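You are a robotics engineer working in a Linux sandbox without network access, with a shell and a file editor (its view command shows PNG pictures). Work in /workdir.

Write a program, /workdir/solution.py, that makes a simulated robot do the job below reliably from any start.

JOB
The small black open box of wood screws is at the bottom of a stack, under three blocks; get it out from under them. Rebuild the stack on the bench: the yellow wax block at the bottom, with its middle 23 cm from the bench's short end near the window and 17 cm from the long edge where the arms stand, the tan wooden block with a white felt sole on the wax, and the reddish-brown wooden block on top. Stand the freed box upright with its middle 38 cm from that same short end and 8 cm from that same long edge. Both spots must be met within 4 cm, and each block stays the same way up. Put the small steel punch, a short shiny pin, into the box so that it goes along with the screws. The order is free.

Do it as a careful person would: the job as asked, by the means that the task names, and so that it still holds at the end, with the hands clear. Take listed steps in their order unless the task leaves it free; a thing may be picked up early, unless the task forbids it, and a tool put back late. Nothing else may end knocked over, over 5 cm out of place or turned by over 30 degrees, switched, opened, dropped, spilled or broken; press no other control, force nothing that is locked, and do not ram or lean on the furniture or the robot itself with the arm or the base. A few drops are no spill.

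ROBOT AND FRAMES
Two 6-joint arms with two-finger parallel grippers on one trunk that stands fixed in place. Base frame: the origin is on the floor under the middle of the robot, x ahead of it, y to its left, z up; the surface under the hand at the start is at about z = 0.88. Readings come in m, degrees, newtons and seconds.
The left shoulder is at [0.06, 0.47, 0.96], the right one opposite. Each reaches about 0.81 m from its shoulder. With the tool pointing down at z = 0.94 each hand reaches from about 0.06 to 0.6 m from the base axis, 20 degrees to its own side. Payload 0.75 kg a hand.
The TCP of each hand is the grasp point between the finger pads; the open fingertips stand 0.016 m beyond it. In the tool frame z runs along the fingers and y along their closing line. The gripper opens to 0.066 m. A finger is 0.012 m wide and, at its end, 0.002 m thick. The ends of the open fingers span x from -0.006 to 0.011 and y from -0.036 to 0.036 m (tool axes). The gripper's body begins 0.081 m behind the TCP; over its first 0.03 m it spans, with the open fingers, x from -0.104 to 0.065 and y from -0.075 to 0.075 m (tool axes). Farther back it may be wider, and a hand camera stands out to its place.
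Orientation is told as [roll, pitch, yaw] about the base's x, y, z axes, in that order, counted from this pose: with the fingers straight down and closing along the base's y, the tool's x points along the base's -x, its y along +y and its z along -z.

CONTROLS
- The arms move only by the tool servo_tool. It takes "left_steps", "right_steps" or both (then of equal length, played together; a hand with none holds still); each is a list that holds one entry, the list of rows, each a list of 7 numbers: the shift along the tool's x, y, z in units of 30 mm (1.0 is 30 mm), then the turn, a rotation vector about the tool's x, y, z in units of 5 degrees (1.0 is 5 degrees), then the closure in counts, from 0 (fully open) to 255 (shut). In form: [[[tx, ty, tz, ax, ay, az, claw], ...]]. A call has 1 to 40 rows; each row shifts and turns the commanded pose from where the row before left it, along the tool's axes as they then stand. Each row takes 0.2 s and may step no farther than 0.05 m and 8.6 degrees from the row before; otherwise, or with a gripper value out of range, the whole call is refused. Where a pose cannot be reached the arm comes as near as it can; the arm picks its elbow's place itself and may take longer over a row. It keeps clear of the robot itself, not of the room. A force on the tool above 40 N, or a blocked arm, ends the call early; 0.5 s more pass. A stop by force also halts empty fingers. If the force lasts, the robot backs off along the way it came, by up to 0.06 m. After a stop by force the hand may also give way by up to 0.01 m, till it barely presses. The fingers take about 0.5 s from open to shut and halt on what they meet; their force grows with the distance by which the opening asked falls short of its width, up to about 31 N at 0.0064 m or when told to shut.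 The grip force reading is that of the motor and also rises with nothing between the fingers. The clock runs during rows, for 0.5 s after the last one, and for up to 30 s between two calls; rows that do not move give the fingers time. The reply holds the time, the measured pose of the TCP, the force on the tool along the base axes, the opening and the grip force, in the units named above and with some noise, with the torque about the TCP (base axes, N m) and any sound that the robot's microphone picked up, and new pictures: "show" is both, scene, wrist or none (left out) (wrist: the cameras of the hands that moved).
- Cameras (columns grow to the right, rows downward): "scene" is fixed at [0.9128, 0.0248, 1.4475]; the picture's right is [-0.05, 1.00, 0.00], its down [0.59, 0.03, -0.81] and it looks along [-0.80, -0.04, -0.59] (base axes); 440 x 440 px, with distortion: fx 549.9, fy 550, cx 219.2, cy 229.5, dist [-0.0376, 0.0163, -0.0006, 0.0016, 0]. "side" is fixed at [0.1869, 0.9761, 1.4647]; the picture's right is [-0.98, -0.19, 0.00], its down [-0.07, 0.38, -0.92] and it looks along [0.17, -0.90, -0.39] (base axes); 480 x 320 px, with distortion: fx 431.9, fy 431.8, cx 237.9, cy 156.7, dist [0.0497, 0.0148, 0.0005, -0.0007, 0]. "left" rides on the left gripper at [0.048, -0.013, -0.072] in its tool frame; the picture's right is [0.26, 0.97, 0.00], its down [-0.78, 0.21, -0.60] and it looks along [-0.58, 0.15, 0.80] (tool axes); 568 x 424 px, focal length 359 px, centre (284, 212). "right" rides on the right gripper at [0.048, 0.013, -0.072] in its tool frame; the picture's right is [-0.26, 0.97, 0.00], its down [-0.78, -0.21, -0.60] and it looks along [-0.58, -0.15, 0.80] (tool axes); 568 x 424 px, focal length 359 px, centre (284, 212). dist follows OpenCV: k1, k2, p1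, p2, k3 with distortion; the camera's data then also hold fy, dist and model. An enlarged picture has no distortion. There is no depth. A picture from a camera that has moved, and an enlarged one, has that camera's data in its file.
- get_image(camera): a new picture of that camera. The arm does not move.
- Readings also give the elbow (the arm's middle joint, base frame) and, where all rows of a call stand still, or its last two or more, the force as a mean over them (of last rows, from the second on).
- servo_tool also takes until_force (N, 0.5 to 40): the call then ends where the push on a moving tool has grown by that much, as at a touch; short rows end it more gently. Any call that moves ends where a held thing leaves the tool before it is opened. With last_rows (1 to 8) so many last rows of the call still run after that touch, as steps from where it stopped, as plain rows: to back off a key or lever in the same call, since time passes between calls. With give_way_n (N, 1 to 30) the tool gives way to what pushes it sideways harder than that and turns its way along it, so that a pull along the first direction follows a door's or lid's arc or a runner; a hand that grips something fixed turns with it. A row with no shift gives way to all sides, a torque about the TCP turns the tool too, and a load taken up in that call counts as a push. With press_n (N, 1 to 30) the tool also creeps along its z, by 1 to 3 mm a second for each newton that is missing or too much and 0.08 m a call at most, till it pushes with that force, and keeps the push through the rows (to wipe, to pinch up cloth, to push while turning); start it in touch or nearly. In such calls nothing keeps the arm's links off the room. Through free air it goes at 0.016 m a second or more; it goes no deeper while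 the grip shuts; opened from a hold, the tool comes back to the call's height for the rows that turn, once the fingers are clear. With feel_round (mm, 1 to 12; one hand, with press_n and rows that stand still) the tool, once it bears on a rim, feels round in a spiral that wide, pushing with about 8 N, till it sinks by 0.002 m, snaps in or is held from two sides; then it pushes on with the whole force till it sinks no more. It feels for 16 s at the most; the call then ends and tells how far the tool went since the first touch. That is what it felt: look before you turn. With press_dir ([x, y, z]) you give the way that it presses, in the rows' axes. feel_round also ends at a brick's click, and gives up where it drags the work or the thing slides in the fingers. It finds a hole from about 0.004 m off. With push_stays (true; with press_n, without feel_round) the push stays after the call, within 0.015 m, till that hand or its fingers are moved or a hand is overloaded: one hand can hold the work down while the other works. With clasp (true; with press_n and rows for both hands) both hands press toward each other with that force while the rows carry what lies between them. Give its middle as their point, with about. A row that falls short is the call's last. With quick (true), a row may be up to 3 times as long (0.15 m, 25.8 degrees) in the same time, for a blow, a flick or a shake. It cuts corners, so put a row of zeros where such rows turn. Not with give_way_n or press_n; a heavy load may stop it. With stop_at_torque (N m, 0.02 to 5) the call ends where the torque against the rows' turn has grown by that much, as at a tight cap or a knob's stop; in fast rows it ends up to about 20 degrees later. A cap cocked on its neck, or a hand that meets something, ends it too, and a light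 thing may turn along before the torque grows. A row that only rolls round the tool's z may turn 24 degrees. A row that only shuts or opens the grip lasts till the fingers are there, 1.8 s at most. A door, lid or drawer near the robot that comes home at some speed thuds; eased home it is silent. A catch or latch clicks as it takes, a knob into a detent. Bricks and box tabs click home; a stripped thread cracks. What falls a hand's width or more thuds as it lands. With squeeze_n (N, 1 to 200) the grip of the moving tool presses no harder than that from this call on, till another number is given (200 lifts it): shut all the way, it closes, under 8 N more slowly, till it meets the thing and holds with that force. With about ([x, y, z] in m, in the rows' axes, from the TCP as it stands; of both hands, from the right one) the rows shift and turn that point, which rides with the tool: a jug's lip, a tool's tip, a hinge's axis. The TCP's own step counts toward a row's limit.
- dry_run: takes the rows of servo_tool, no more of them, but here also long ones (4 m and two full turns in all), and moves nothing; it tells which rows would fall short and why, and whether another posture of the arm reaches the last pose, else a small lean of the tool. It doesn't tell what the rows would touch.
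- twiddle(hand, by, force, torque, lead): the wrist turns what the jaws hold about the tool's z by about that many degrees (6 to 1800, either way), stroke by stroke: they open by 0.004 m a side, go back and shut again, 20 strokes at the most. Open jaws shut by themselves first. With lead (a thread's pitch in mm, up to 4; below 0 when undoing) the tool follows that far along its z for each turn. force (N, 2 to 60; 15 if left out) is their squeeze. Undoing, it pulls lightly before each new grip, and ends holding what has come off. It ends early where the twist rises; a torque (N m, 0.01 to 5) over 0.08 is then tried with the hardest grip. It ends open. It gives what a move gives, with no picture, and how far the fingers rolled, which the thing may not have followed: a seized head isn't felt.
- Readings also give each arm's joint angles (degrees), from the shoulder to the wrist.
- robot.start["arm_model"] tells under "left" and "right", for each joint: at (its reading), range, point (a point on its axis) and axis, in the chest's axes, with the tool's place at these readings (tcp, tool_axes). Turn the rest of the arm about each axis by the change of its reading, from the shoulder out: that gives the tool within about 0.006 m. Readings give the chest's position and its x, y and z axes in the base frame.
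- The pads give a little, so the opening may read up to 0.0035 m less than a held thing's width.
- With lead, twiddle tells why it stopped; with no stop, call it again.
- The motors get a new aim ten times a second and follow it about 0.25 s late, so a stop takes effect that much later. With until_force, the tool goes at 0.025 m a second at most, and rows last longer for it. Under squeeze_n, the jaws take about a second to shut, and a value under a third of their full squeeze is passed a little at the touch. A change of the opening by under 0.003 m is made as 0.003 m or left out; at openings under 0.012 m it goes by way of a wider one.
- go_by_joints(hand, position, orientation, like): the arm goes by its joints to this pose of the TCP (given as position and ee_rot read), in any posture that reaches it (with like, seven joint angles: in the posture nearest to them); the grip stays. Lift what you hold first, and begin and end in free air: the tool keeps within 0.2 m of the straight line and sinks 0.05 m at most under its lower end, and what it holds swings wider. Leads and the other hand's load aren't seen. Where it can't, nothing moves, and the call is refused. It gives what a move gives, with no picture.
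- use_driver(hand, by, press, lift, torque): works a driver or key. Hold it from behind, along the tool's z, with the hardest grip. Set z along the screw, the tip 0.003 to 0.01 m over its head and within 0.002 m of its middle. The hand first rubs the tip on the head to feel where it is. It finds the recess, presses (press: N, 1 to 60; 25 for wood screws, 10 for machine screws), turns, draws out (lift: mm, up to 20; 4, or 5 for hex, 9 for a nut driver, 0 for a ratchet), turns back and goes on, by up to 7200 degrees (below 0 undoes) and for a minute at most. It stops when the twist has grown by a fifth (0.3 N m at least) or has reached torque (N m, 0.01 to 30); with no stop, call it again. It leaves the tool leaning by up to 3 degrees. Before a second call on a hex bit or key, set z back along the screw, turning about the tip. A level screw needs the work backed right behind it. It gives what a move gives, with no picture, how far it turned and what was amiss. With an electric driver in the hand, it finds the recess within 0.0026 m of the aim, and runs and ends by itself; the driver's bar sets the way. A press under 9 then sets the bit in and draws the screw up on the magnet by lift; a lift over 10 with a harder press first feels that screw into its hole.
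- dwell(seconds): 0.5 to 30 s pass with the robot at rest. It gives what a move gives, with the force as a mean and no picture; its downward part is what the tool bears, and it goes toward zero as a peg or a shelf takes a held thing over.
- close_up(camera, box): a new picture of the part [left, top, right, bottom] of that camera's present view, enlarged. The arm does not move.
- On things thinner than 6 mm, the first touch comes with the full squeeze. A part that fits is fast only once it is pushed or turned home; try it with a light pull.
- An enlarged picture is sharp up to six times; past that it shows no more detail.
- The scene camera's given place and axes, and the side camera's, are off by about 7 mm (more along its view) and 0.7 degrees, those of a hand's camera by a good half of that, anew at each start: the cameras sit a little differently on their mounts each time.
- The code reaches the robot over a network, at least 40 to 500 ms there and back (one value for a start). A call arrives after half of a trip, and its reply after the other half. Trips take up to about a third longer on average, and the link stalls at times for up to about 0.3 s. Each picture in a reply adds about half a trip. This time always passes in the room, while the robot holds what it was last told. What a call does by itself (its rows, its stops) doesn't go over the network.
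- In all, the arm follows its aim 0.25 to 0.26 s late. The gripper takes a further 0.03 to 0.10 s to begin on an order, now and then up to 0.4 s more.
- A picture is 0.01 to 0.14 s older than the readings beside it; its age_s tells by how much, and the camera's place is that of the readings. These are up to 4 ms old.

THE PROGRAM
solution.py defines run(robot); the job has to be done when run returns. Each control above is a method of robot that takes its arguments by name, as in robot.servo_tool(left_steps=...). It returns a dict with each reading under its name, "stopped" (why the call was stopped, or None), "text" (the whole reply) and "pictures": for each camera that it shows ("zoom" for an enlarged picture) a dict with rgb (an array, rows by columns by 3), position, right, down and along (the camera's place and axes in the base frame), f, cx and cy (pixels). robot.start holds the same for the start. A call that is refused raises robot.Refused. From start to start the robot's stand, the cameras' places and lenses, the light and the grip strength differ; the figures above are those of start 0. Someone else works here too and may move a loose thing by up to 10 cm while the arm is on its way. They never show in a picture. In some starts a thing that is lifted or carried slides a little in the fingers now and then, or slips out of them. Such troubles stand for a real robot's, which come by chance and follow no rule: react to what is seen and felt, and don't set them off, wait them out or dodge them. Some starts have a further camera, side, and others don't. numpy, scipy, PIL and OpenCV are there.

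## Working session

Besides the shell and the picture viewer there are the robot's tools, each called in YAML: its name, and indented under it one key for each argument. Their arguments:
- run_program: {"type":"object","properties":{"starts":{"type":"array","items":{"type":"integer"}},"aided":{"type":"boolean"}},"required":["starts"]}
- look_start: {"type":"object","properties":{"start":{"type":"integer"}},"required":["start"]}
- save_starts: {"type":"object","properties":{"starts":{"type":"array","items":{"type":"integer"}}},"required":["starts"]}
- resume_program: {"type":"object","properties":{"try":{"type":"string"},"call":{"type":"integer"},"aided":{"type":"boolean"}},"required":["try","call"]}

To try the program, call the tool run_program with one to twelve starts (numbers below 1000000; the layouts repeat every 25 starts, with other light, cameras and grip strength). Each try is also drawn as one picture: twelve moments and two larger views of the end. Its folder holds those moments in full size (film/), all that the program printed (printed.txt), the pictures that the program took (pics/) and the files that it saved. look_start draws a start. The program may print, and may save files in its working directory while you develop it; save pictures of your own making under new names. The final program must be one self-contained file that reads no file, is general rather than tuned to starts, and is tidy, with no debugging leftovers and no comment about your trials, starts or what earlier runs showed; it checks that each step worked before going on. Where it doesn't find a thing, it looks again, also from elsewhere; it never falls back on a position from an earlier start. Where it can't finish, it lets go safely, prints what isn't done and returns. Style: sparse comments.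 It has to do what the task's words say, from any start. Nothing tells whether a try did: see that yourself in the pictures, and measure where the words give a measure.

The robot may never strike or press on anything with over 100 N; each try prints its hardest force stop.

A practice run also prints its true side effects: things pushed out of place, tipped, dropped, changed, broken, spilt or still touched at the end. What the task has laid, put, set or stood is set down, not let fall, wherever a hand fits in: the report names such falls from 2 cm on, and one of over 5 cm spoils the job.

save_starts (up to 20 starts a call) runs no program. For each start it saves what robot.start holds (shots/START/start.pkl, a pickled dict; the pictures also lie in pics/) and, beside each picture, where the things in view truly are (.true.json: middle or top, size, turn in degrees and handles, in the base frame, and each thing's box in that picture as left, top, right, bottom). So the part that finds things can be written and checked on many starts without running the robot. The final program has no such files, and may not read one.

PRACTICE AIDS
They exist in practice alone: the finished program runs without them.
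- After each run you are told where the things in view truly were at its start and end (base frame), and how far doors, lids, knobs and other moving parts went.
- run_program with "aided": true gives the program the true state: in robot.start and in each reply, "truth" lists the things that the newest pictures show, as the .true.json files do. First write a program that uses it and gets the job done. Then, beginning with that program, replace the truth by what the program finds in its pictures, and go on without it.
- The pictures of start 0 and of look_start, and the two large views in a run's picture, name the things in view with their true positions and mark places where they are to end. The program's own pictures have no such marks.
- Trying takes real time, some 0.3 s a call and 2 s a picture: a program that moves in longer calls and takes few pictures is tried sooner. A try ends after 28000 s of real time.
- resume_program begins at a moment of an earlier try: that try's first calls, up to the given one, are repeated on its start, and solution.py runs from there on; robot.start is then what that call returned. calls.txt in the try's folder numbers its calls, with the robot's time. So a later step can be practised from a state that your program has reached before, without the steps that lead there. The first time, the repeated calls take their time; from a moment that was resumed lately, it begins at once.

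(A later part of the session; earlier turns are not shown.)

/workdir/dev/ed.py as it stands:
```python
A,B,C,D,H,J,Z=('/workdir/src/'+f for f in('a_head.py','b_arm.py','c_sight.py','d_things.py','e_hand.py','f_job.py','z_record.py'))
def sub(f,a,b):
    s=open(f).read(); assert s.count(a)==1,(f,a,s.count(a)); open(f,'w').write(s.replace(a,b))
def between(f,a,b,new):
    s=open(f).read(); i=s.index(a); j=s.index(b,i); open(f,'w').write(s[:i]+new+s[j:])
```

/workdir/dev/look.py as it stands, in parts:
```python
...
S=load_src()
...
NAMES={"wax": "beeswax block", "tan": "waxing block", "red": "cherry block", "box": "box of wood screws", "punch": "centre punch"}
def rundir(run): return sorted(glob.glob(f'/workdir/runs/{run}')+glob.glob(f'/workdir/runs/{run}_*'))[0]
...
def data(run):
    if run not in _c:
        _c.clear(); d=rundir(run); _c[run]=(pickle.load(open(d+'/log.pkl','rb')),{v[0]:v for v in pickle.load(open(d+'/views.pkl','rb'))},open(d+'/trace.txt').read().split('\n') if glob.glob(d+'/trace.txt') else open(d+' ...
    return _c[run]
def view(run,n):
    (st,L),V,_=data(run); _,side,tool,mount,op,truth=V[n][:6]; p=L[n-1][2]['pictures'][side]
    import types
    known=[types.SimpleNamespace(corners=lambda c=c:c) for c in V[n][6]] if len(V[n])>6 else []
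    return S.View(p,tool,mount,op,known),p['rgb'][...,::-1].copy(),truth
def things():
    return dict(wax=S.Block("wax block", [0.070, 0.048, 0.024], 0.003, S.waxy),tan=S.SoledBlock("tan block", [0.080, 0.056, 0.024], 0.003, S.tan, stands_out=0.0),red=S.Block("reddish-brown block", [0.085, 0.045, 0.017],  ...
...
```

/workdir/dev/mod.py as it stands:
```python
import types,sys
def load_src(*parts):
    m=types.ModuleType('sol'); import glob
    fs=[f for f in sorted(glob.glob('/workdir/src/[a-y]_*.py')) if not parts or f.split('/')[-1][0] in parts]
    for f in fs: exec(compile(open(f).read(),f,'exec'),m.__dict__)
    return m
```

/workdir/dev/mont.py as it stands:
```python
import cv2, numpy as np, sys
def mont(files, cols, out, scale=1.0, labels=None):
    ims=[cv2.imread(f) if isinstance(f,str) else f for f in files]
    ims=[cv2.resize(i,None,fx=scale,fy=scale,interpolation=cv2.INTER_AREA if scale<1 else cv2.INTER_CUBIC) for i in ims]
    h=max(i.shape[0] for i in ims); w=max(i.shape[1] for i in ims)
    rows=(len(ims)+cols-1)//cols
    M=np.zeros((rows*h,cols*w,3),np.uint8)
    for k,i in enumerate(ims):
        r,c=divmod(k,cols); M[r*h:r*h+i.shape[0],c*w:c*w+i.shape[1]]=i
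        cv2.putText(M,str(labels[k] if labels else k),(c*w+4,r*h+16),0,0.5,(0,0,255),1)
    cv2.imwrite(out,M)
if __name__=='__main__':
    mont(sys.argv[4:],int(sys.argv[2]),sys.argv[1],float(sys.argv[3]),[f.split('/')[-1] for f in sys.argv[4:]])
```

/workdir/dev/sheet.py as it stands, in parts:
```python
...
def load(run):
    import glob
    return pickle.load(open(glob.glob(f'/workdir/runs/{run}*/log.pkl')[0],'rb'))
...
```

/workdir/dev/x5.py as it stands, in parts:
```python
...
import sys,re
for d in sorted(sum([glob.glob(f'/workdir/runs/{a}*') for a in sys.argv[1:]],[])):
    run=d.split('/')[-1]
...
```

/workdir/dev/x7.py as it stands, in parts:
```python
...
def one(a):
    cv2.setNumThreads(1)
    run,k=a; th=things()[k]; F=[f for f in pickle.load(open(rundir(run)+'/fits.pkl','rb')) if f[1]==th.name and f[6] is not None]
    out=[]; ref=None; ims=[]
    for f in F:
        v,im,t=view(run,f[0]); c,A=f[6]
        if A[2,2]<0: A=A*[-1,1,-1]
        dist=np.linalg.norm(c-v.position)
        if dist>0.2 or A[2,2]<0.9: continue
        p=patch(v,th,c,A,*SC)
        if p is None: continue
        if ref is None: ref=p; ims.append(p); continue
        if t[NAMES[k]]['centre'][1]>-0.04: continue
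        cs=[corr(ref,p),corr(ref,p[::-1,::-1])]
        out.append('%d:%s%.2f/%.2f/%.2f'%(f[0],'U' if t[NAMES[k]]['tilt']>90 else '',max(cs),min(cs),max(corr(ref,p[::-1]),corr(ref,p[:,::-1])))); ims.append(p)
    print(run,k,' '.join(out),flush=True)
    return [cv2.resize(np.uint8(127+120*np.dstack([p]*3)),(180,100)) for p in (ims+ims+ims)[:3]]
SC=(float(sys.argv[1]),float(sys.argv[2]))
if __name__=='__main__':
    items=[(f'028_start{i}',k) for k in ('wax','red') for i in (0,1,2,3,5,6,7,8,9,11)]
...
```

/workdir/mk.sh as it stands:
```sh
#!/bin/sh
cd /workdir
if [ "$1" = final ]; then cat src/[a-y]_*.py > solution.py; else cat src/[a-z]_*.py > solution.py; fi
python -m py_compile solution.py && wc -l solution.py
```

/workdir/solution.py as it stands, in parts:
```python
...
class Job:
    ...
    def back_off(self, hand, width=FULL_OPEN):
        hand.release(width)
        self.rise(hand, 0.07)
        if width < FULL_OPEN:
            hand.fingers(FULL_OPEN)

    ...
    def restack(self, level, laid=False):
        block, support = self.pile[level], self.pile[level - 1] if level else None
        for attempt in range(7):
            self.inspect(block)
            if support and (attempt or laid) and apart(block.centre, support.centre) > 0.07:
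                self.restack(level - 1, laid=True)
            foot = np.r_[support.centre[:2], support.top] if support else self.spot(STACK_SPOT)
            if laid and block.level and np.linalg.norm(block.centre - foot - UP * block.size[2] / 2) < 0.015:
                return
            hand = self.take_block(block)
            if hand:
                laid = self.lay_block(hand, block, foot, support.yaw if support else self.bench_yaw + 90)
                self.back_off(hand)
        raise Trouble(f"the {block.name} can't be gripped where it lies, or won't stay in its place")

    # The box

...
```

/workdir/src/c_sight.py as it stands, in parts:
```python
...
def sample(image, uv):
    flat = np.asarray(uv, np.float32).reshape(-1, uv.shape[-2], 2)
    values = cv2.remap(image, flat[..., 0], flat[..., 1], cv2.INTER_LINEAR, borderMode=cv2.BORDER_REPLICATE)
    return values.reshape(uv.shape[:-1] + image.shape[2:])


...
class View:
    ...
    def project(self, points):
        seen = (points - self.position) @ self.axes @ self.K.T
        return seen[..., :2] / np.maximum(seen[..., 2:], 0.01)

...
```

run_program:
  starts: [71,72,73,74,75,76,77,78,79,80,81,82]
  aided: false

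```text
start 71: the program ran to its end; ended at 300 s after 152 calls; force stops 0; side effects: none; picture: runs/033_start71/film.png
truly, at the start (base frame, m): beeswax block middle [0.48, -0.02, 0.985], turned -90.0 degrees; assembly end top [0.625, 0.245, 0.88], turned -90.0 degrees; waxing block middle [0.48, -0.02, 0.961], turned -90.0 degrees; cherry block middle [0.48, -0.02, 0.94], turned -90.0 degrees; box of wood screws middle [0.48, -0.02, 0.906], turned 0.0 degrees; centre punch middle [0.404, 0.1, 0.885], turned -90.0 degrees; near stile middle [0.59, -0.042, 0.885], turned 180.0 degrees
truly, at the end (base frame, m): beeswax block middle [0.438, -0.15, 0.892], turned -87.0 degrees; waxing block middle [0.438, -0.147, 0.916], turned -87.0 degrees; cherry block middle [0.441, -0.146, 0.936], turned -87.0 degrees; box of wood screws middle [0.347, -0.004, 0.906], turned 2.0 degrees; centre punch middle [0.343, -0.008, 0.888], turned -87.0 degrees; drying sticker middle [0.585, 0.465, 0.889], turned -90.0 degrees; back panel insert middle [0.655, 0.365, 0.9], turned -1.0 degrees; near stile middle [0.59, -0.042, 0.885], turned 180.0 degrees; back panel insert middle [0.671, 0.353, 0.903], turned 2.0 degrees

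start 72: the program ran to its end; ended at 283 s after 143 calls; force stops 0; side effects: none; picture: runs/033_start72/film.png
truly, at the start (base frame, m): beeswax block middle [0.43, -0.02, 0.985], turned -90.0 degrees; assembly end top [0.575, 0.245, 0.88], turned -90.0 degrees; waxing block middle [0.43, -0.02, 0.961], turned -90.0 degrees; cherry block middle [0.43, -0.02, 0.94], turned -90.0 degrees; box of wood screws middle [0.43, -0.02, 0.906], turned 0.0 degrees; centre punch middle [0.354, 0.1, 0.885], turned -90.0 degrees; near stile middle [0.54, -0.042, 0.885], turned 180.0 degrees
truly, at the end (base frame, m): beeswax block middle [0.393, -0.158, 0.892], turned -88.0 degrees; assembly end top [0.575, 0.245, 0.88], turned -90.0 degrees; waxing block middle [0.391, -0.156, 0.916], turned -88.0 degrees; cherry block middle [0.391, -0.155, 0.936], turned -88.0 degrees; box of wood screws middle [0.301, -0.018, 0.906], turned 2.0 degrees; centre punch middle [0.298, -0.021, 0.888], turned -89.0 degrees; drying sticker middle [0.535, 0.465, 0.889], turned -90.0 degrees; back panel insert middle [0.605, 0.365, 0.9], turned -1.0 degrees; back panel insert middle [0.621, 0.353, 0.903], turned 2.0 degrees; near stile middle [0.54, -0.042, 0.885], turned 180.0 degrees

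start 73: the program ran to its end; ended at 282 s after 155 calls; force stops 0; side effects: none; picture: runs/033_start73/film.png
truly, at the start (base frame, m): beeswax block middle [0.48, -0.02, 0.985], turned -90.0 degrees; assembly end top [0.625, 0.245, 0.88], turned -90.0 degrees; waxing block middle [0.48, -0.02, 0.961], turned -90.0 degrees; cherry block middle [0.48, -0.02, 0.94], turned -90.0 degrees; box of wood screws middle [0.48, -0.02, 0.906], turned 0.0 degrees; centre punch middle [0.404, 0.1, 0.885], turned -90.0 degrees; near stile middle [0.59, -0.043, 0.885], turned 180.0 degrees
truly, at the end (base frame, m): beeswax block middle [0.437, -0.156, 0.892], turned -84.0 degrees; assembly end top [0.625, 0.245, 0.88], turned -90.0 degrees; waxing block middle [0.439, -0.153, 0.916], turned -85.0 degrees; cherry block middle [0.44, -0.153, 0.936], turned -84.0 degrees; box of wood screws middle [0.346, -0.012, 0.906], turned 3.0 degrees; centre punch middle [0.348, -0.014, 0.888], turned -88.0 degrees; drying sticker middle [0.585, 0.465, 0.889], turned -90.0 degrees; back panel insert middle [0.655, 0.365, 0.9], turned -1.0 degrees; near stile middle [0.59, -0.043, 0.885], turned 180.0 degrees; back panel insert middle [0.671, 0.353, 0.903], turned 2.0 degrees

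start 74: the program ran to its end; ended at 313 s after 156 calls; force stops 0; side effects: none; picture: runs/033_start74/film.png
truly, at the start (base frame, m): beeswax block middle [0.43, -0.02, 0.985], turned -90.0 degrees; assembly end top [0.575, 0.245, 0.88], turned -90.0 degrees; waxing block middle [0.43, -0.02, 0.961], turned -90.0 degrees; cherry block middle [0.43, -0.02, 0.94], turned -90.0 degrees; box of wood screws middle [0.43, -0.02, 0.906], turned 0.0 degrees; centre punch middle [0.354, 0.1, 0.885], turned -90.0 degrees; near stile middle [0.54, -0.043, 0.885], turned 180.0 degrees
truly, at the end (base frame, m): beeswax block middle [0.382, -0.153, 0.892], turned -83.0 degrees; assembly end top [0.575, 0.245, 0.88], turned -90.0 degrees; waxing block middle [0.385, -0.15, 0.916], turned -83.0 degrees; cherry block middle [0.387, -0.148, 0.936], turned -83.0 degrees; box of wood screws middle [0.287, -0.004, 0.906], turned 2.0 degrees; centre punch middle [0.287, -0.007, 0.888], turned -89.0 degrees; drying sticker middle [0.535, 0.465, 0.889], turned -90.0 degrees; back panel insert middle [0.605, 0.365, 0.9], turned -1.0 degrees; back panel insert middle [0.621, 0.353, 0.903], turned 2.0 degrees; near stile middle [0.54, -0.043, 0.885], turned 180.0 degrees

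start 75: the program ran to its end; ended at 279 s after 154 calls; force stops 0; side effects: none; picture: runs/033_start75/film.png
truly, at the start (base frame, m): beeswax block middle [0.48, 0.03, 0.985], turned -90.0 degrees; assembly end top [0.625, 0.295, 0.88], turned -90.0 degrees; waxing block middle [0.48, 0.03, 0.961], turned -90.0 degrees; cherry block middle [0.48, 0.03, 0.94], turned -90.0 degrees; box of wood screws middle [0.48, 0.03, 0.906], turned 0.0 degrees; centre punch middle [0.404, 0.15, 0.885], turned -90.0 degrees; near stile middle [0.59, 0.008, 0.885], turned 180.0 degrees
truly, at the end (base frame, m): beeswax block middle [0.445, -0.125, 0.892], turned -90.0 degrees; assembly end top [0.625, 0.295, 0.88], turned -90.0 degrees; waxing block middle [0.448, -0.123, 0.916], turned -91.0 degrees; cherry block middle [0.449, -0.122, 0.936], turned -91.0 degrees; box of wood screws middle [0.354, 0.021, 0.906], turned 0.0 degrees; centre punch middle [0.347, 0.019, 0.888], turned -92.0 degrees; drying sticker middle [0.585, 0.515, 0.889], turned -90.0 degrees; back panel insert middle [0.655, 0.415, 0.9], turned -1.0 degrees

start 76: the program ran to its end; ended at 259 s after 137 calls; force stops 0; side effects: none; picture: runs/033_start76/film.png
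truly, at the start (base frame, m): beeswax block middle [0.43, 0.03, 0.985], turned -90.0 degrees; assembly end top [0.575, 0.295, 0.88], turned -90.0 degrees; waxing block middle [0.43, 0.03, 0.961], turned -90.0 degrees; cherry block middle [0.43, 0.03, 0.94], turned -90.0 degrees; box of wood screws middle [0.43, 0.03, 0.906], turned 0.0 degrees; centre punch middle [0.354, 0.15, 0.885], turned -90.0 degrees; near stile middle [0.54, 0.007, 0.885], turned 180.0 degrees; back panel insert middle [0.605, 0.415, 0.9], turned -1.0 degrees; back panel insert middle [0.621, 0.403, 0.903], turned 2.0 degrees
truly, at the end (base frame, m): beeswax block middle [0.396, -0.112, 0.892], turned -93.0 degrees; assembly end top [0.575, 0.295, 0.88], turned -90.0 degrees; waxing block middle [0.394, -0.112, 0.916], turned -94.0 degrees; cherry block middle [0.393, -0.111, 0.936], turned -93.0 degrees; box of wood screws middle [0.298, 0.028, 0.906], turned -1.0 degrees; centre punch middle [0.295, 0.024, 0.888], turned -91.0 degrees; back panel insert middle [0.605, 0.415, 0.9], turned -1.0 degrees; drying sticker middle [0.535, 0.515, 0.889], turned -90.0 degrees; back panel insert middle [0.621, 0.403, 0.903], turned 2.0 degrees; near stile middle [0.54, 0.007, 0.885], turned 180.0 degrees

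start 77: the program ran to its end; ended at 306 s after 152 calls; force stops 0; side effects: none; picture: runs/033_start77/film.png
truly, at the start (base frame, m): beeswax block middle [0.43, -0.02, 0.985], turned -90.0 degrees; assembly end top [0.575, 0.245, 0.88], turned -90.0 degrees; waxing block middle [0.43, -0.02, 0.961], turned -90.0 degrees; cherry block middle [0.43, -0.02, 0.94], turned -90.0 degrees; box of wood screws middle [0.43, -0.02, 0.906], turned 0.0 degrees; centre punch middle [0.354, 0.1, 0.885], turned -90.0 degrees; near stile middle [0.54, -0.043, 0.885], turned 180.0 degrees
truly, at the end (base frame, m): beeswax block middle [0.398, -0.168, 0.892], turned -93.0 degrees; assembly end top [0.575, 0.245, 0.88], turned -90.0 degrees; waxing block middle [0.399, -0.165, 0.916], turned -93.0 degrees; cherry block middle [0.4, -0.164, 0.936], turned -93.0 degrees; box of wood screws middle [0.306, -0.02, 0.906], turned 1.0 degrees; centre punch middle [0.302, -0.022, 0.888], turned -90.0 degrees; drying sticker middle [0.535, 0.465, 0.889], turned -90.0 degrees; back panel insert middle [0.605, 0.365, 0.9], turned -1.0 degrees; back panel insert middle [0.621, 0.353, 0.903], turned 2.0 degrees; near stile middle [0.54, -0.043, 0.885], turned 180.0 degrees

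start 78: the program ran to its end; ended at 302 s after 175 calls; force stops 0; side effects: none; picture: runs/033_start78/film.png
truly, at the start (base frame, m): beeswax block middle [0.48, 0.03, 0.985], turned -90.0 degrees; assembly end top [0.625, 0.295, 0.88], turned -90.0 degrees; waxing block middle [0.48, 0.03, 0.961], turned -90.0 degrees; cherry block middle [0.48, 0.03, 0.94], turned -90.0 degrees; box of wood screws middle [0.48, 0.03, 0.906], turned 0.0 degrees; centre punch middle [0.404, 0.15, 0.885], turned -90.0 degrees; near stile middle [0.59, 0.007, 0.885], turned 180.0 degrees
truly, at the end (base frame, m): beeswax block middle [0.447, -0.127, 0.892], turned -92.0 degrees; assembly end top [0.625, 0.295, 0.88], turned -90.0 degrees; waxing block middle [0.448, -0.125, 0.916], turned -92.0 degrees; cherry block middle [0.448, -0.123, 0.936], turned -92.0 degrees; box of wood screws middle [0.359, 0.015, 0.906], turned 0.0 degrees; centre punch middle [0.357, 0.015, 0.888], turned -91.0 degrees; drying sticker middle [0.585, 0.515, 0.889], turned -90.0 degrees; back panel insert middle [0.655, 0.415, 0.9], turned -1.0 degrees; back panel insert middle [0.671, 0.403, 0.903], turned 2.0 degrees

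start 79: the program ran to its end; ended at 321 s after 155 calls; force stops 0; side effects: none; picture: runs/033_start79/film.png
truly, at the start (base frame, m): beeswax block middle [0.43, 0.03, 0.985], turned -90.0 degrees; assembly end top [0.575, 0.295, 0.88], turned -90.0 degrees; waxing block middle [0.43, 0.03, 0.961], turned -90.0 degrees; cherry block middle [0.43, 0.03, 0.94], turned -90.0 degrees; box of wood screws middle [0.43, 0.03, 0.906], turned 0.0 degrees; centre punch middle [0.354, 0.15, 0.885], turned -90.0 degrees; near stile middle [0.54, 0.008, 0.885], turned 180.0 degrees
truly, at the end (base frame, m): beeswax block middle [0.386, -0.1, 0.892], turned -87.0 degrees; assembly end top [0.575, 0.295, 0.88], turned -90.0 degrees; waxing block middle [0.386, -0.096, 0.916], turned -87.0 degrees; cherry block middle [0.389, -0.093, 0.936], turned -87.0 degrees; box of wood screws middle [0.297, 0.047, 0.906], turned -1.0 degrees; centre punch middle [0.295, 0.048, 0.888], turned -92.0 degrees; drying sticker middle [0.535, 0.515, 0.889], turned -90.0 degrees; back panel insert middle [0.605, 0.415, 0.9], turned -1.0 degrees; back panel insert middle [0.621, 0.403, 0.903], turned 2.0 degrees; near stile middle [0.54, 0.008, 0.885], turned 180.0 degrees

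start 80: the program ran to its end; ended at 320 s after 171 calls; force stops 0; side effects: wax block tipped; picture: runs/033_start80/film.png
truly, at the start (base frame, m): beeswax block middle [0.48, -0.02, 0.985], turned -90.0 degrees; assembly end top [0.625, 0.245, 0.88], turned -90.0 degrees; waxing block middle [0.48, -0.02, 0.961], turned -90.0 degrees; cherry block middle [0.48, -0.02, 0.94], turned -90.0 degrees; box of wood screws middle [0.48, -0.02, 0.906], turned 0.0 degrees; centre punch middle [0.404, 0.1, 0.885], turned -90.0 degrees; near stile middle [0.59, -0.042, 0.885], turned 180.0 degrees
truly, at the end (base frame, m): beeswax block middle [0.448, -0.174, 0.892], turned 89.0 degrees; assembly end top [0.625, 0.245, 0.88], turned -90.0 degrees; waxing block middle [0.447, -0.172, 0.916], turned -91.0 degrees; cherry block middle [0.448, -0.172, 0.936], turned -91.0 degrees; box of wood screws middle [0.358, -0.033, 0.906], turned 1.0 degrees; centre punch middle [0.359, -0.035, 0.888], turned -89.0 degrees; drying sticker middle [0.585, 0.465, 0.889], turned -90.0 degrees; back panel insert middle [0.655, 0.365, 0.9], turned -1.0 degrees; back panel insert middle [0.671, 0.353, 0.903], turned 2.0 degrees; near stile middle [0.59, -0.042, 0.885], turned 180.0 degrees

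start 81: the program ran to its end; ended at 253 s after 151 calls; force stops 0; side effects: none; picture: runs/033_start81/film.png
truly, at the start (base frame, m): beeswax block middle [0.48, 0.03, 0.985], turned -90.0 degrees; assembly end top [0.625, 0.295, 0.88], turned -90.0 degrees; waxing block middle [0.48, 0.03, 0.961], turned -90.0 degrees; cherry block middle [0.48, 0.03, 0.94], turned -90.0 degrees; box of wood screws middle [0.48, 0.03, 0.906], turned 0.0 degrees; centre punch middle [0.404, 0.15, 0.885], turned -90.0 degrees; near stile middle [0.59, 0.007, 0.885], turned 180.0 degrees
truly, at the end (base frame, m): beeswax block middle [0.451, -0.118, 0.892], turned -93.0 degrees; assembly end top [0.625, 0.295, 0.88], turned -90.0 degrees; waxing block middle [0.452, -0.116, 0.916], turned -94.0 degrees; cherry block middle [0.453, -0.115, 0.936], turned -94.0 degrees; box of wood screws middle [0.359, 0.029, 0.906], turned 0.0 degrees; centre punch middle [0.356, 0.024, 0.888], turned -87.0 degrees; drying sticker middle [0.585, 0.515, 0.889], turned -90.0 degrees; back panel insert middle [0.655, 0.415, 0.9], turned -1.0 degrees

start 82: the program ran to its end; ended at 285 s after 160 calls; force stops 0; side effects: none; picture: runs/033_start82/film.png
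truly, at the start (base frame, m): beeswax block middle [0.43, 0.03, 0.985], turned -90.0 degrees; assembly end top [0.575, 0.295, 0.88], turned -90.0 degrees; waxing block middle [0.43, 0.03, 0.961], turned -90.0 degrees; cherry block middle [0.43, 0.03, 0.94], turned -90.0 degrees; box of wood screws middle [0.43, 0.03, 0.906], turned 0.0 degrees; centre punch middle [0.354, 0.15, 0.885], turned -90.0 degrees; near stile middle [0.54, 0.008, 0.885], turned 180.0 degrees
truly, at the end (base frame, m): beeswax block middle [0.393, -0.112, 0.892], turned -90.0 degrees; waxing block middle [0.393, -0.111, 0.916], turned -91.0 degrees; cherry block middle [0.393, -0.11, 0.936], turned -91.0 degrees; box of wood screws middle [0.304, 0.035, 0.906], turned -1.0 degrees; centre punch middle [0.298, 0.032, 0.888], turned -90.0 degrees; near stile middle [0.54, 0.008, 0.885], turned 180.0 degrees
```

```bash
cd /workdir; cmp solution.py runs/033_start80/solution.py && echo same; cat runs/033_start*/printed.txt; sed -n 18,62p runs/033_start80/calls.txt | awk '{printf "%s:%s:%s ", $1,$2,substr($4,1,3)}'; echo; ls runs/033_start80/pics | grep png | head -24 | tr '\n' ' '; cd dev; python - <<'E'
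import glob,cv2
from mont import mont
fs=sorted(glob.glob('/workdir/runs/033_start80/pics/*right.png'))[5:21]
mont([cv2.imread(f) for f in fs],4,'/workdir/dev/o.png',0.5,[f.split('/')[-1] for f in fs])
E
```

```text
same
18:35.8:get 19:38.0:ser 20:40.9:ser 21:42.5:ser 22:45.1:ser 23:46.1:ser 24:46.2:get 25:51.5:ser 26:51.6:get 27:53.1:ser 28:53.3:get 29:55.4:ser 30:55.5:get 31:57.7:ser 32:60.8:ser 33:62.4:ser 34:64.8:ser 35:65.8:ser 36:65.9:get 37:72.7:ser 38:72.8:get 39:75.0:ser 40:75.1:get 41:77.3:ser 42:79.5:ser 43:79.6:get 44:82.0:ser 45:83.1:ser 46:84.1:ser 47:85.3:ser 48:86.5:ser 49:87.8:ser 50:88.8:ser 51:90.2:ser 52:92.4:ser 53:93.4:ser 54:93.5:get 55:97.3:ser 56:97.5:get 57:99.7:ser 58:99.9:get 59:102.1:ser 60:102.2:get 61:103.6:ser 62:104.6:ser 
000_left.png 000_right.png 000_scene.png 000_side.png 004_right.png 006_right.png 009_right.png 011_right.png 014_right.png 016_right.png 020_right.png 022_right.png 030_right.png 033_right.png 035_right.png 037_right.png 045_right.png 048_right.png 050_right.png 054_right.png 067_right.png 069_right.png 072_right.png 074_right.png 
```

View /workdir/dev/o.png

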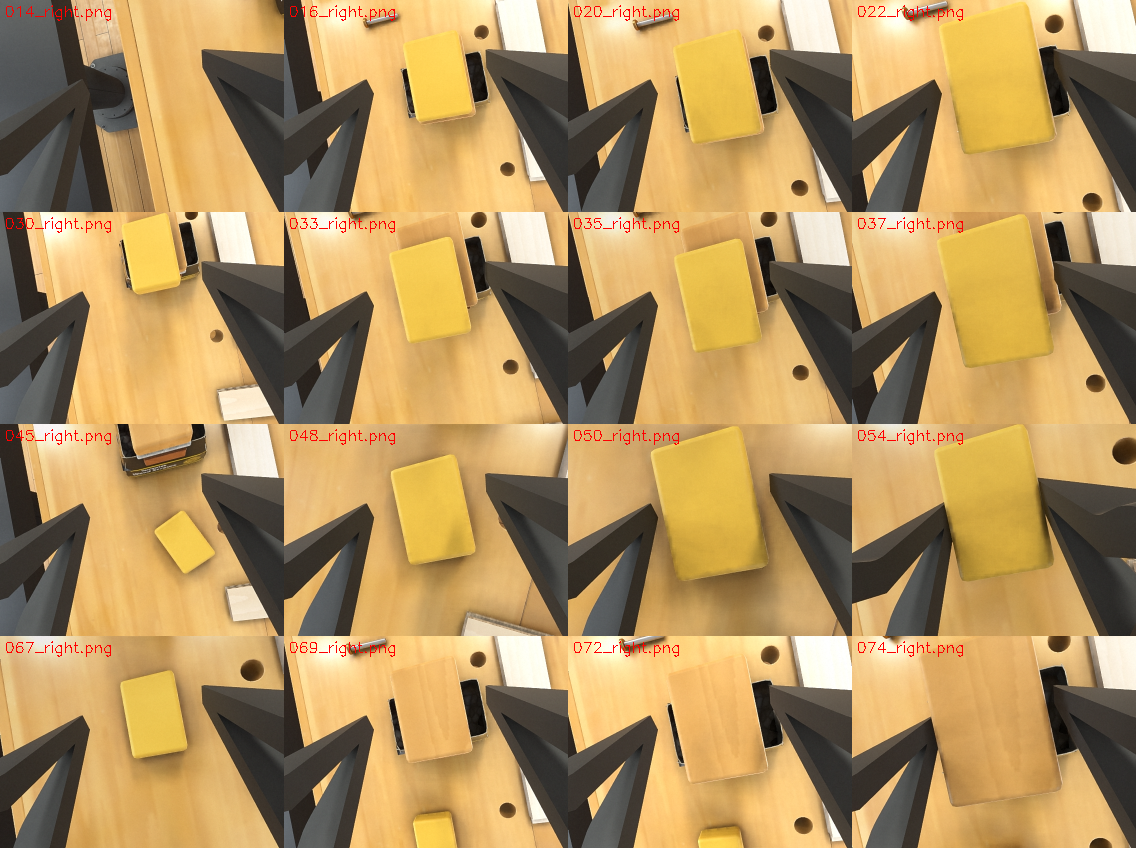

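```bash
cd /workdir/dev; cat > x8.py <<'E'
from look import *
from multiprocessing import Pool
def patch(v,th,c,A):
    xs,ys=[np.arange(-h/2+0.004,h/2-0.0039,0.0005) for h in th.size[:2]]
    xs-=xs.mean(); ys-=ys.mean()
    P=np.stack(np.broadcast_arrays(xs[None],ys[:,None],th.size[2]/2),-1)
    uv=v.project(c+P@A.T)
    return np.log(S.sample(v.rgb,uv)+1) if S.sample(v.free,uv).min()>0 else None
def one(run):
    cv2.setNumThreads(1)
    th=things()['wax']; F=[f for f in pickle.load(open(rundir(run)+'/fits.pkl','rb')) if f[1]==th.name and f[6] is not None]
    out=[]
    for f in F:
        V=data(run)[1]
        if f[0] not in V or V[f[0]][4]<0.06: continue
        v,im,t=view(run,f[0]); c,A=f[6]; T=t.get(NAMES['wax'])
        if T is None or abs(A[2,2])<0.97: continue
        if A[2,2]<0: A=A*[-1,1,-1]
        if A[1,0]<0: A=A*[-1,-1,1]
        d=np.linalg.norm(c-v.position)
        if not 0.125<d<0.2: continue
        p=patch(v,th,c,A)
        if p is not None: out.append((run,f[0],T['centre'][2]>0.95,T['tilt'],T['yaw'],d,p))
    return out
if __name__=='__main__':
    runs=sorted(d.split('/')[-1] for a in ('021','025','028','032') for d in glob.glob(f'/workdir/runs/{a}*'))
    R=sum(Pool(2).map(one,runs),[]); pickle.dump(R,open('/tmp/waxp.pkl','wb'))
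    def hp(p,s=14): return p-cv2.GaussianBlur(p,(0,0),s,borderType=cv2.BORDER_REFLECT)
    G={'pile':[r for r in R if r[2]],'bench':[r for r in R if not r[2] and r[3]<10 and r[4]<0],'under':[r for r in R if r[3]>170]}
    ims=[];labs=[]
    for k,g in G.items():
        m=np.mean([hp(r[6]) for r in g],0); print(k,len(g),'sd',m[8:-8,8:-8].std((0,1)).round(4))
        for ch,name in ((2,'B'),(1,'G'),(0,'R')):
            ims.append(cv2.resize(np.uint8(np.clip(127+m[...,ch]*(8000 if ch<2 else 4000),0,255)),(372,240))[...,None].repeat(3,2)); labs.append(k+' '+name)
    mont(ims,3,'/workdir/dev/o.png',1,labs)
E
OMP_NUM_THREADS=1 python x8.py
```

```text
pile 147 sd [0.002 0.002 0.002]
bench 47 sd [0.001 0.001 0.002]
under 2 sd [0.005 0.007 0.008]
```

View /workdir/dev/o.png

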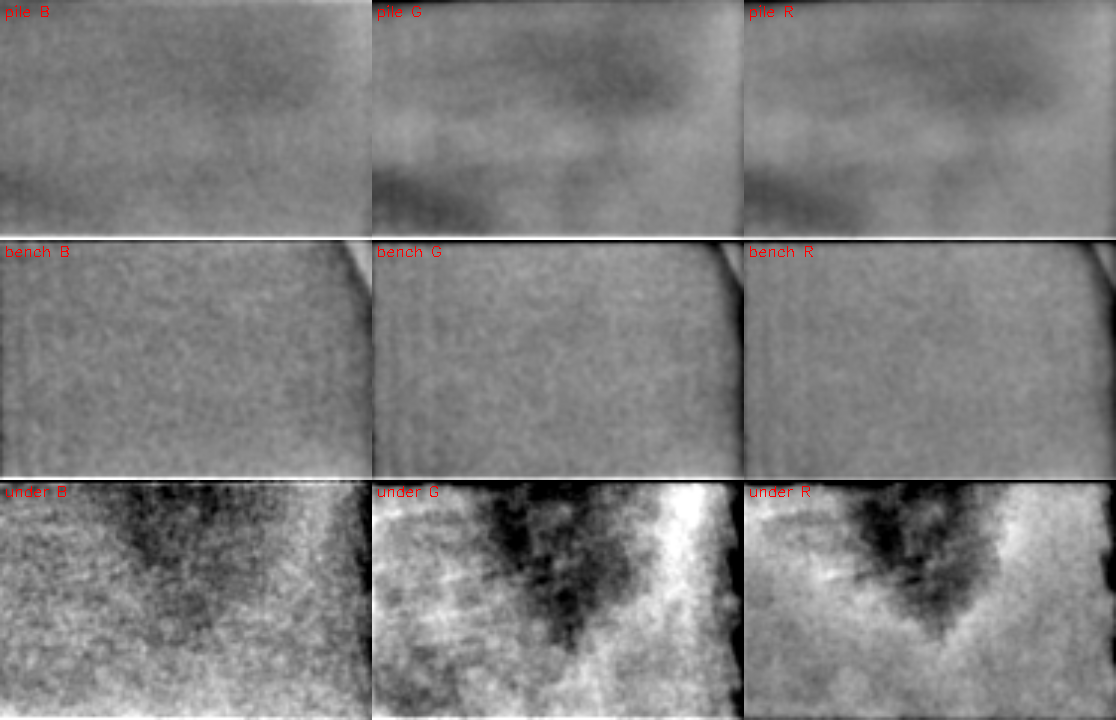

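```bash
cd /workdir/dev; python - <<'E'
from ed import *
sub(J,'''self.bench_yaw + 90)
                self.back_off(hand)
''','''self.bench_yaw + 90)
                self.back_off(hand)
                if not laid and block is not self.tan:
                    print(f"The {block.name} slipped out of the fingers; it isn't certain that it stayed the same way up.")
''')
sub(J,'''print(f"The {block.name} slipped out of the fingers; it isn't certain that it stayed the same way up.")''','''print(f"The {block.name} slipped from the fingers and may not have stayed the same way up.")''')
E
cd ..; ./mk.sh final; awk 'length>120' solution.py; grep -n "open(\|pickle\|truth\|_DROP\|print(" solution.py; grep -n "^ *#" solution.py
```

```text
1253 solution.py
1056:                    print(f"The {block.name} slipped from the fingers and may not have stayed the same way up.")
1198:                print("The punch slipped over the box and isn't on the bench; the screws would hide it.")
1241:            print(f"Not done: {task} ({trouble}).")
12:# From the bench's long edge by the arms, and from its short end by the window on the robot's right.
111:        # How far the command has to lie from each joint to turn it down, and up.
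207:# A finger's outline in the tool frame, with y counted outward from its pad.
753:    # Moving
823:    # Seeing
948:    # Taking hold
993:    # The stack
1059:    # The box
1118:    # The punch
1212:    # The whole job
1221:            # With the box free the work goes on; the stack is taken up again once the box is out of the way.
```

run_program:
  starts: [83,84,85,86,87,88,89,90,91,92,93,94]
  aided: false

```text
start 83: the program ran to its end; ended at 275 s after 149 calls; force stops 0; side effects: none; picture: runs/034_start83/film.png
truly, at the start (base frame, m): beeswax block middle [0.43, -0.02, 0.985], turned -90.0 degrees; assembly end top [0.575, 0.245, 0.88], turned -90.0 degrees; waxing block middle [0.43, -0.02, 0.961], turned -90.0 degrees; cherry block middle [0.43, -0.02, 0.94], turned -90.0 degrees; box of wood screws middle [0.43, -0.02, 0.906], turned 0.0 degrees; centre punch middle [0.354, 0.1, 0.885], turned -90.0 degrees; near stile middle [0.54, -0.043, 0.885], turned 180.0 degrees
truly, at the end (base frame, m): beeswax block middle [0.395, -0.166, 0.892], turned -91.0 degrees; assembly end top [0.575, 0.245, 0.88], turned -90.0 degrees; waxing block middle [0.397, -0.163, 0.916], turned -91.0 degrees; cherry block middle [0.399, -0.162, 0.936], turned -91.0 degrees; box of wood screws middle [0.297, -0.021, 0.906], turned 0.0 degrees; centre punch middle [0.293, -0.025, 0.888], turned -91.0 degrees; drying sticker middle [0.535, 0.465, 0.889], turned -90.0 degrees; back panel insert middle [0.605, 0.365, 0.9], turned -1.0 degrees; back panel insert middle [0.621, 0.353, 0.903], turned 2.0 degrees; near stile middle [0.54, -0.043, 0.885], turned 180.0 degrees

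start 84: the program ran to its end; ended at 299 s after 155 calls; force stops 0; side effects: none; picture: runs/034_start84/film.png
truly, at the start (base frame, m): beeswax block middle [0.48, 0.03, 0.985], turned -90.0 degrees; assembly end top [0.625, 0.295, 0.88], turned -90.0 degrees; waxing block middle [0.48, 0.03, 0.961], turned -90.0 degrees; cherry block middle [0.48, 0.03, 0.94], turned -90.0 degrees; box of wood screws middle [0.48, 0.03, 0.906], turned 0.0 degrees; centre punch middle [0.404, 0.15, 0.885], turned -90.0 degrees; near stile middle [0.59, 0.008, 0.885], turned 180.0 degrees
truly, at the end (base frame, m): beeswax block middle [0.448, -0.119, 0.892], turned -91.0 degrees; assembly end top [0.625, 0.295, 0.88], turned -90.0 degrees; waxing block middle [0.448, -0.116, 0.916], turned -91.0 degrees; cherry block middle [0.448, -0.114, 0.936], turned -91.0 degrees; box of wood screws middle [0.354, 0.02, 0.906], turned -1.0 degrees; centre punch middle [0.351, 0.018, 0.888], turned -91.0 degrees; drying sticker middle [0.585, 0.515, 0.889], turned -90.0 degrees; back panel insert middle [0.655, 0.415, 0.9], turned -1.0 degrees

start 85: the program ran to its end; ended at 238 s after 143 calls; force stops 0; side effects: none; picture: runs/034_start85/film.png
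truly, at the start (base frame, m): beeswax block middle [0.43, 0.03, 0.985], turned -90.0 degrees; assembly end top [0.575, 0.295, 0.88], turned -90.0 degrees; waxing block middle [0.43, 0.03, 0.961], turned -90.0 degrees; cherry block middle [0.43, 0.03, 0.94], turned -90.0 degrees; box of wood screws middle [0.43, 0.03, 0.906], turned 0.0 degrees; centre punch middle [0.354, 0.15, 0.885], turned -90.0 degrees; near stile middle [0.54, 0.008, 0.885], turned 180.0 degrees
truly, at the end (base frame, m): beeswax block middle [0.391, -0.106, 0.892], turned -88.0 degrees; waxing block middle [0.39, -0.104, 0.916], turned -88.0 degrees; cherry block middle [0.39, -0.103, 0.936], turned -88.0 degrees; box of wood screws middle [0.3, 0.041, 0.906], turned -1.0 degrees; centre punch middle [0.298, 0.037, 0.888], turned -92.0 degrees; back panel insert middle [0.605, 0.415, 0.9], turned -1.0 degrees; back panel insert middle [0.621, 0.403, 0.903], turned 2.0 degrees; near stile middle [0.54, 0.008, 0.885], turned 180.0 degrees

start 86: the program ran to its end; ended at 321 s after 151 calls; force stops 0; side effects: none; picture: runs/034_start86/film.png
truly, at the start (base frame, m): beeswax block middle [0.48, -0.02, 0.985], turned -90.0 degrees; assembly end top [0.625, 0.245, 0.88], turned -90.0 degrees; waxing block middle [0.48, -0.02, 0.961], turned -90.0 degrees; cherry block middle [0.48, -0.02, 0.94], turned -90.0 degrees; box of wood screws middle [0.48, -0.02, 0.906], turned 0.0 degrees; centre punch middle [0.404, 0.1, 0.885], turned -90.0 degrees; near stile middle [0.59, -0.043, 0.885], turned 180.0 degrees
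truly, at the end (base frame, m): beeswax block middle [0.446, -0.168, 0.892], turned -90.0 degrees; assembly end top [0.625, 0.245, 0.88], turned -90.0 degrees; waxing block middle [0.447, -0.166, 0.916], turned -90.0 degrees; cherry block middle [0.449, -0.164, 0.936], turned -90.0 degrees; box of wood screws middle [0.356, -0.02, 0.906], turned 0.0 degrees; centre punch middle [0.358, -0.019, 0.888], turned -90.0 degrees; drying sticker middle [0.585, 0.465, 0.889], turned -90.0 degrees; back panel insert middle [0.655, 0.365, 0.9], turned -1.0 degrees; back panel insert middle [0.671, 0.353, 0.903], turned 2.0 degrees; near stile middle [0.59, -0.043, 0.885], turned 180.0 degrees

start 87: the program ran to its end; ended at 247 s after 150 calls; force stops 0; side effects: none; picture: runs/034_start87/film.png
truly, at the start (base frame, m): beeswax block middle [0.43, 0.03, 0.985], turned -90.0 degrees; assembly end top [0.575, 0.295, 0.88], turned -90.0 degrees; waxing block middle [0.43, 0.03, 0.961], turned -90.0 degrees; cherry block middle [0.43, 0.03, 0.94], turned -90.0 degrees; box of wood screws middle [0.43, 0.03, 0.906], turned 0.0 degrees; centre punch middle [0.354, 0.15, 0.885], turned -90.0 degrees; near stile middle [0.54, 0.007, 0.885], turned 180.0 degrees
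truly, at the end (base frame, m): beeswax block middle [0.394, -0.112, 0.892], turned -87.0 degrees; assembly end top [0.575, 0.295, 0.88], turned -90.0 degrees; waxing block middle [0.396, -0.11, 0.916], turned -87.0 degrees; cherry block middle [0.398, -0.109, 0.936], turned -87.0 degrees; box of wood screws middle [0.304, 0.026, 0.906], turned 0.0 degrees; centre punch middle [0.301, 0.026, 0.888], turned -95.0 degrees; back panel insert middle [0.605, 0.415, 0.9], turned -1.0 degrees; drying sticker middle [0.535, 0.515, 0.889], turned -90.0 degrees; back panel insert middle [0.621, 0.403, 0.903], turned 2.0 degrees; near stile middle [0.54, 0.007, 0.885], turned 180.0 degrees

start 88: the program ran to its end; ended at 443 s after 228 calls; force stops 0; side effects: none; picture: runs/034_start88/film.png
truly, at the start (base frame, m): beeswax block middle [0.43, -0.02, 0.985], turned -90.0 degrees; assembly end top [0.575, 0.245, 0.88], turned -90.0 degrees; waxing block middle [0.43, -0.02, 0.961], turned -90.0 degrees; cherry block middle [0.43, -0.02, 0.94], turned -90.0 degrees; box of wood screws middle [0.43, -0.02, 0.906], turned 0.0 degrees; centre punch middle [0.354, 0.1, 0.885], turned -90.0 degrees; near stile middle [0.54, -0.042, 0.885], turned 180.0 degrees
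truly, at the end (base frame, m): beeswax block middle [0.397, -0.169, 0.892], turned -91.0 degrees; waxing block middle [0.399, -0.167, 0.916], turned -92.0 degrees; cherry block middle [0.401, -0.166, 0.936], turned -92.0 degrees; box of wood screws middle [0.302, -0.024, 0.906], turned -1.0 degrees; centre punch middle [0.301, -0.027, 0.888], turned 76.0 degrees; near stile middle [0.54, -0.042, 0.885], turned 180.0 degrees

start 89: the program ran to its end; ended at 353 s after 188 calls; force stops 0; side effects: none; picture: runs/034_start89/film.png
truly, at the start (base frame, m): beeswax block middle [0.43, 0.03, 0.985], turned -90.0 degrees; assembly end top [0.575, 0.295, 0.88], turned -90.0 degrees; waxing block middle [0.43, 0.03, 0.961], turned -90.0 degrees; cherry block middle [0.43, 0.03, 0.94], turned -90.0 degrees; box of wood screws middle [0.43, 0.03, 0.906], turned 0.0 degrees; centre punch middle [0.354, 0.15, 0.885], turned -90.0 degrees; near stile middle [0.54, 0.008, 0.885], turned 180.0 degrees; back panel insert middle [0.605, 0.415, 0.9], turned -1.0 degrees; back panel insert middle [0.621, 0.403, 0.903], turned 2.0 degrees
truly, at the end (base frame, m): beeswax block middle [0.395, -0.11, 0.892], turned -92.0 degrees; assembly end top [0.575, 0.295, 0.88], turned -90.0 degrees; waxing block middle [0.397, -0.106, 0.916], turned -92.0 degrees; cherry block middle [0.398, -0.104, 0.936], turned -91.0 degrees; box of wood screws middle [0.301, 0.043, 0.906], turned 0.0 degrees; centre punch middle [0.297, 0.041, 0.888], turned -101.0 degrees; back panel insert middle [0.605, 0.415, 0.9], turned -1.0 degrees; drying sticker middle [0.535, 0.515, 0.889], turned -90.0 degrees; back panel insert middle [0.621, 0.403, 0.903], turned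 2.0 degrees; near stile middle [0.54, 0.008, 0.885], turned 180.0 degrees

start 90: the program ran to its end; ended at 312 s after 156 calls; force stops 0; side effects: none; picture: runs/034_start90/film.png
truly, at the start (base frame, m): beeswax block middle [0.48, -0.02, 0.985], turned -90.0 degrees; assembly end top [0.625, 0.245, 0.88], turned -90.0 degrees; waxing block middle [0.48, -0.02, 0.961], turned -90.0 degrees; cherry block middle [0.48, -0.02, 0.94], turned -90.0 degrees; box of wood screws middle [0.48, -0.02, 0.906], turned 0.0 degrees; centre punch middle [0.404, 0.1, 0.885], turned -90.0 degrees; near stile middle [0.59, -0.043, 0.885], turned 180.0 degrees
truly, at the end (base frame, m): beeswax block middle [0.44, -0.16, 0.892], turned -85.0 degrees; assembly end top [0.625, 0.245, 0.88], turned -90.0 degrees; waxing block middle [0.441, -0.157, 0.916], turned -85.0 degrees; cherry block middle [0.444, -0.157, 0.936], turned -84.0 degrees; box of wood screws middle [0.35, -0.012, 0.906], turned 1.0 degrees; centre punch middle [0.345, -0.014, 0.888], turned -88.0 degrees; back panel insert middle [0.655, 0.365, 0.9], turned -1.0 degrees; near stile middle [0.59, -0.043, 0.885], turned 180.0 degrees; back panel insert middle [0.671, 0.353, 0.903], turned 2.0 degrees

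start 91: the program ran to its end; ended at 269 s after 155 calls; force stops 0; side effects: none; picture: runs/034_start91/film.png
truly, at the start (base frame, m): beeswax block middle [0.43, 0.03, 0.985], turned -90.0 degrees; assembly end top [0.575, 0.295, 0.88], turned -90.0 degrees; waxing block middle [0.43, 0.03, 0.961], turned -90.0 degrees; cherry block middle [0.43, 0.03, 0.94], turned -90.0 degrees; box of wood screws middle [0.43, 0.03, 0.906], turned 0.0 degrees; centre punch middle [0.354, 0.15, 0.885], turned -90.0 degrees; near stile middle [0.54, 0.008, 0.885], turned 180.0 degrees
truly, at the end (base frame, m): beeswax block middle [0.393, -0.119, 0.892], turned -90.0 degrees; assembly end top [0.575, 0.295, 0.88], turned -90.0 degrees; waxing block middle [0.396, -0.118, 0.916], turned -90.0 degrees; cherry block middle [0.398, -0.117, 0.936], turned -90.0 degrees; box of wood screws middle [0.303, 0.024, 0.906], turned 0.0 degrees; centre punch middle [0.3, 0.021, 0.888], turned -90.0 degrees; back panel insert middle [0.605, 0.415, 0.9], turned -1.0 degrees; drying sticker middle [0.535, 0.515, 0.889], turned -90.0 degrees; back panel insert middle [0.621, 0.403, 0.903], turned 2.0 degrees; near stile middle [0.54, 0.008, 0.885], turned 180.0 degrees

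start 92: the program ran to its end; ended at 298 s after 155 calls; force stops 0; side effects: none; picture: runs/034_start92/film.png
truly, at the start (base frame, m): beeswax block middle [0.43, -0.02, 0.985], turned -90.0 degrees; assembly end top [0.575, 0.245, 0.88], turned -90.0 degrees; waxing block middle [0.43, -0.02, 0.961], turned -90.0 degrees; cherry block middle [0.43, -0.02, 0.94], turned -90.0 degrees; box of wood screws middle [0.43, -0.02, 0.906], turned 0.0 degrees; centre punch middle [0.354, 0.1, 0.885], turned -90.0 degrees; near stile middle [0.54, -0.042, 0.885], turned 180.0 degrees
truly, at the end (base frame, m): beeswax block middle [0.393, -0.16, 0.892], turned -86.0 degrees; waxing block middle [0.394, -0.156, 0.916], turned -86.0 degrees; cherry block middle [0.396, -0.155, 0.936], turned -86.0 degrees; box of wood screws middle [0.298, -0.018, 0.906], turned 1.0 degrees; centre punch middle [0.296, -0.022, 0.888], turned -87.0 degrees; back panel insert middle [0.605, 0.365, 0.9], turned -1.0 degrees; back panel insert middle [0.621, 0.353, 0.903], turned 2.0 degrees; near stile middle [0.54, -0.042, 0.885], turned 180.0 degrees

start 93: the program ran to its end; ended at 288 s after 167 calls; force stops 0; side effects: none; picture: runs/034_start93/film.png
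truly, at the start (base frame, m): beeswax block middle [0.43, 0.03, 0.985], turned -90.0 degrees; assembly end top [0.575, 0.295, 0.88], turned -90.0 degrees; waxing block middle [0.43, 0.03, 0.961], turned -90.0 degrees; cherry block middle [0.43, 0.03, 0.94], turned -90.0 degrees; box of wood screws middle [0.43, 0.03, 0.906], turned 0.0 degrees; centre punch middle [0.354, 0.15, 0.885], turned -90.0 degrees; near stile middle [0.54, 0.007, 0.885], turned 180.0 degrees
truly, at the end (base frame, m): beeswax block middle [0.398, -0.126, 0.892], turned -91.0 degrees; waxing block middle [0.398, -0.124, 0.916], turned -92.0 degrees; cherry block middle [0.396, -0.122, 0.936], turned -92.0 degrees; box of wood screws middle [0.304, 0.017, 0.906], turned -1.0 degrees; centre punch middle [0.3, 0.017, 0.888], turned -94.0 degrees; near stile middle [0.54, 0.007, 0.885], turned 180.0 degrees

start 94: the program ran to its end; ended at 281 s after 144 calls; force stops 0; side effects: none; picture: runs/034_start94/film.png
truly, at the start (base frame, m): beeswax block middle [0.43, -0.02, 0.985], turned -90.0 degrees; assembly end top [0.575, 0.245, 0.88], turned -90.0 degrees; waxing block middle [0.43, -0.02, 0.961], turned -90.0 degrees; cherry block middle [0.43, -0.02, 0.94], turned -90.0 degrees; box of wood screws middle [0.43, -0.02, 0.906], turned 0.0 degrees; centre punch middle [0.354, 0.1, 0.885], turned -90.0 degrees; near stile middle [0.54, -0.042, 0.885], turned 180.0 degrees
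truly, at the end (base frame, m): beeswax block middle [0.39, -0.167, 0.892], turned -91.0 degrees; assembly end top [0.575, 0.245, 0.88], turned -90.0 degrees; waxing block middle [0.39, -0.165, 0.916], turned -91.0 degrees; cherry block middle [0.389, -0.164, 0.936], turned -91.0 degrees; box of wood screws middle [0.303, -0.017, 0.906], turned 1.0 degrees; centre punch middle [0.305, -0.02, 0.888], turned -89.0 degrees; drying sticker middle [0.535, 0.465, 0.889], turned -90.0 degrees; back panel insert middle [0.605, 0.365, 0.9], turned -1.0 degrees; back panel insert middle [0.621, 0.353, 0.903], turned 2.0 degrees; near stile middle [0.54, -0.042, 0.885], turned 180.0 degrees
```

```bash
cd /workdir; cmp solution.py runs/034_start94/solution.py && echo same; wc -c runs/034_start*/printed.txt | tail -1; python - <<'E'
import numpy as np,glob,json,cv2,sys
R={83:((.43,-.02),(.395,-.166),(.297,-.021)),84:((.48,.03),(.448,-.119),(.354,.02)),85:((.43,.03),(.391,-.106),(.3,.041)),86:((.48,-.02),(.446,-.168),(.356,-.02)),87:((.43,.03),(.394,-.112),(.304,.026)),88:((.43,-.02),(.397,-.169),(.302,-.024)),89:((.43,.03),(.395,-.11),(.301,.043)),90:((.48,-.02),(.44,-.16),(.35,-.012)),91:((.43,.03),(.393,-.119),(.303,.024)),92:((.43,-.02),(.393,-.16),(.298,-.018)),93:((.43,.03),(.398,-.126),(.304,.017)),94:((.43,-.02),(.39,-.167),(.303,-.017))}
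for s,(p,w,b) in R.items():
    p=np.array(p); d=f'runs/034_start{s}/pics/'
    print(s,'wax %.0f box %.0f mm'%(1000*np.linalg.norm(w-p-[-.035,-.145]),1000*np.linalg.norm(b-p-[-.125,.005])),'pics right',len(glob.glob(d+'*right.png')),'left',len(glob.glob(d+'*left.png')))
sys.path.insert(0,'dev')
from mont import mont
for s,o in ((88,'o'),(89,'o2')):
    fs=sorted(glob.glob(f'runs/034_start{s}/pics/*left.png'))[1:]
    mont([cv2.imread(f) for f in fs],7,f'/workdir/dev/{o}.png',0.3,[f.split('/')[-1][:3] for f in fs])
E
```

```text
same
0 total
83 wax 1 box 10 mm pics right 25 left 10
84 wax 5 box 15 mm pics right 26 left 13
85 wax 10 box 8 mm pics right 24 left 11
86 wax 3 box 5 mm pics right 28 left 9
87 wax 3 box 9 mm pics right 24 left 13
88 wax 4 box 9 mm pics right 25 left 23
89 wax 5 box 9 mm pics right 27 left 18
90 wax 7 box 6 mm pics right 26 left 10
91 wax 4 box 11 mm pics right 28 left 14
92 wax 5 box 8 mm pics right 27 left 10
93 wax 11 box 18 mm pics right 27 left 15
94 wax 5 box 3 mm pics right 25 left 9
```

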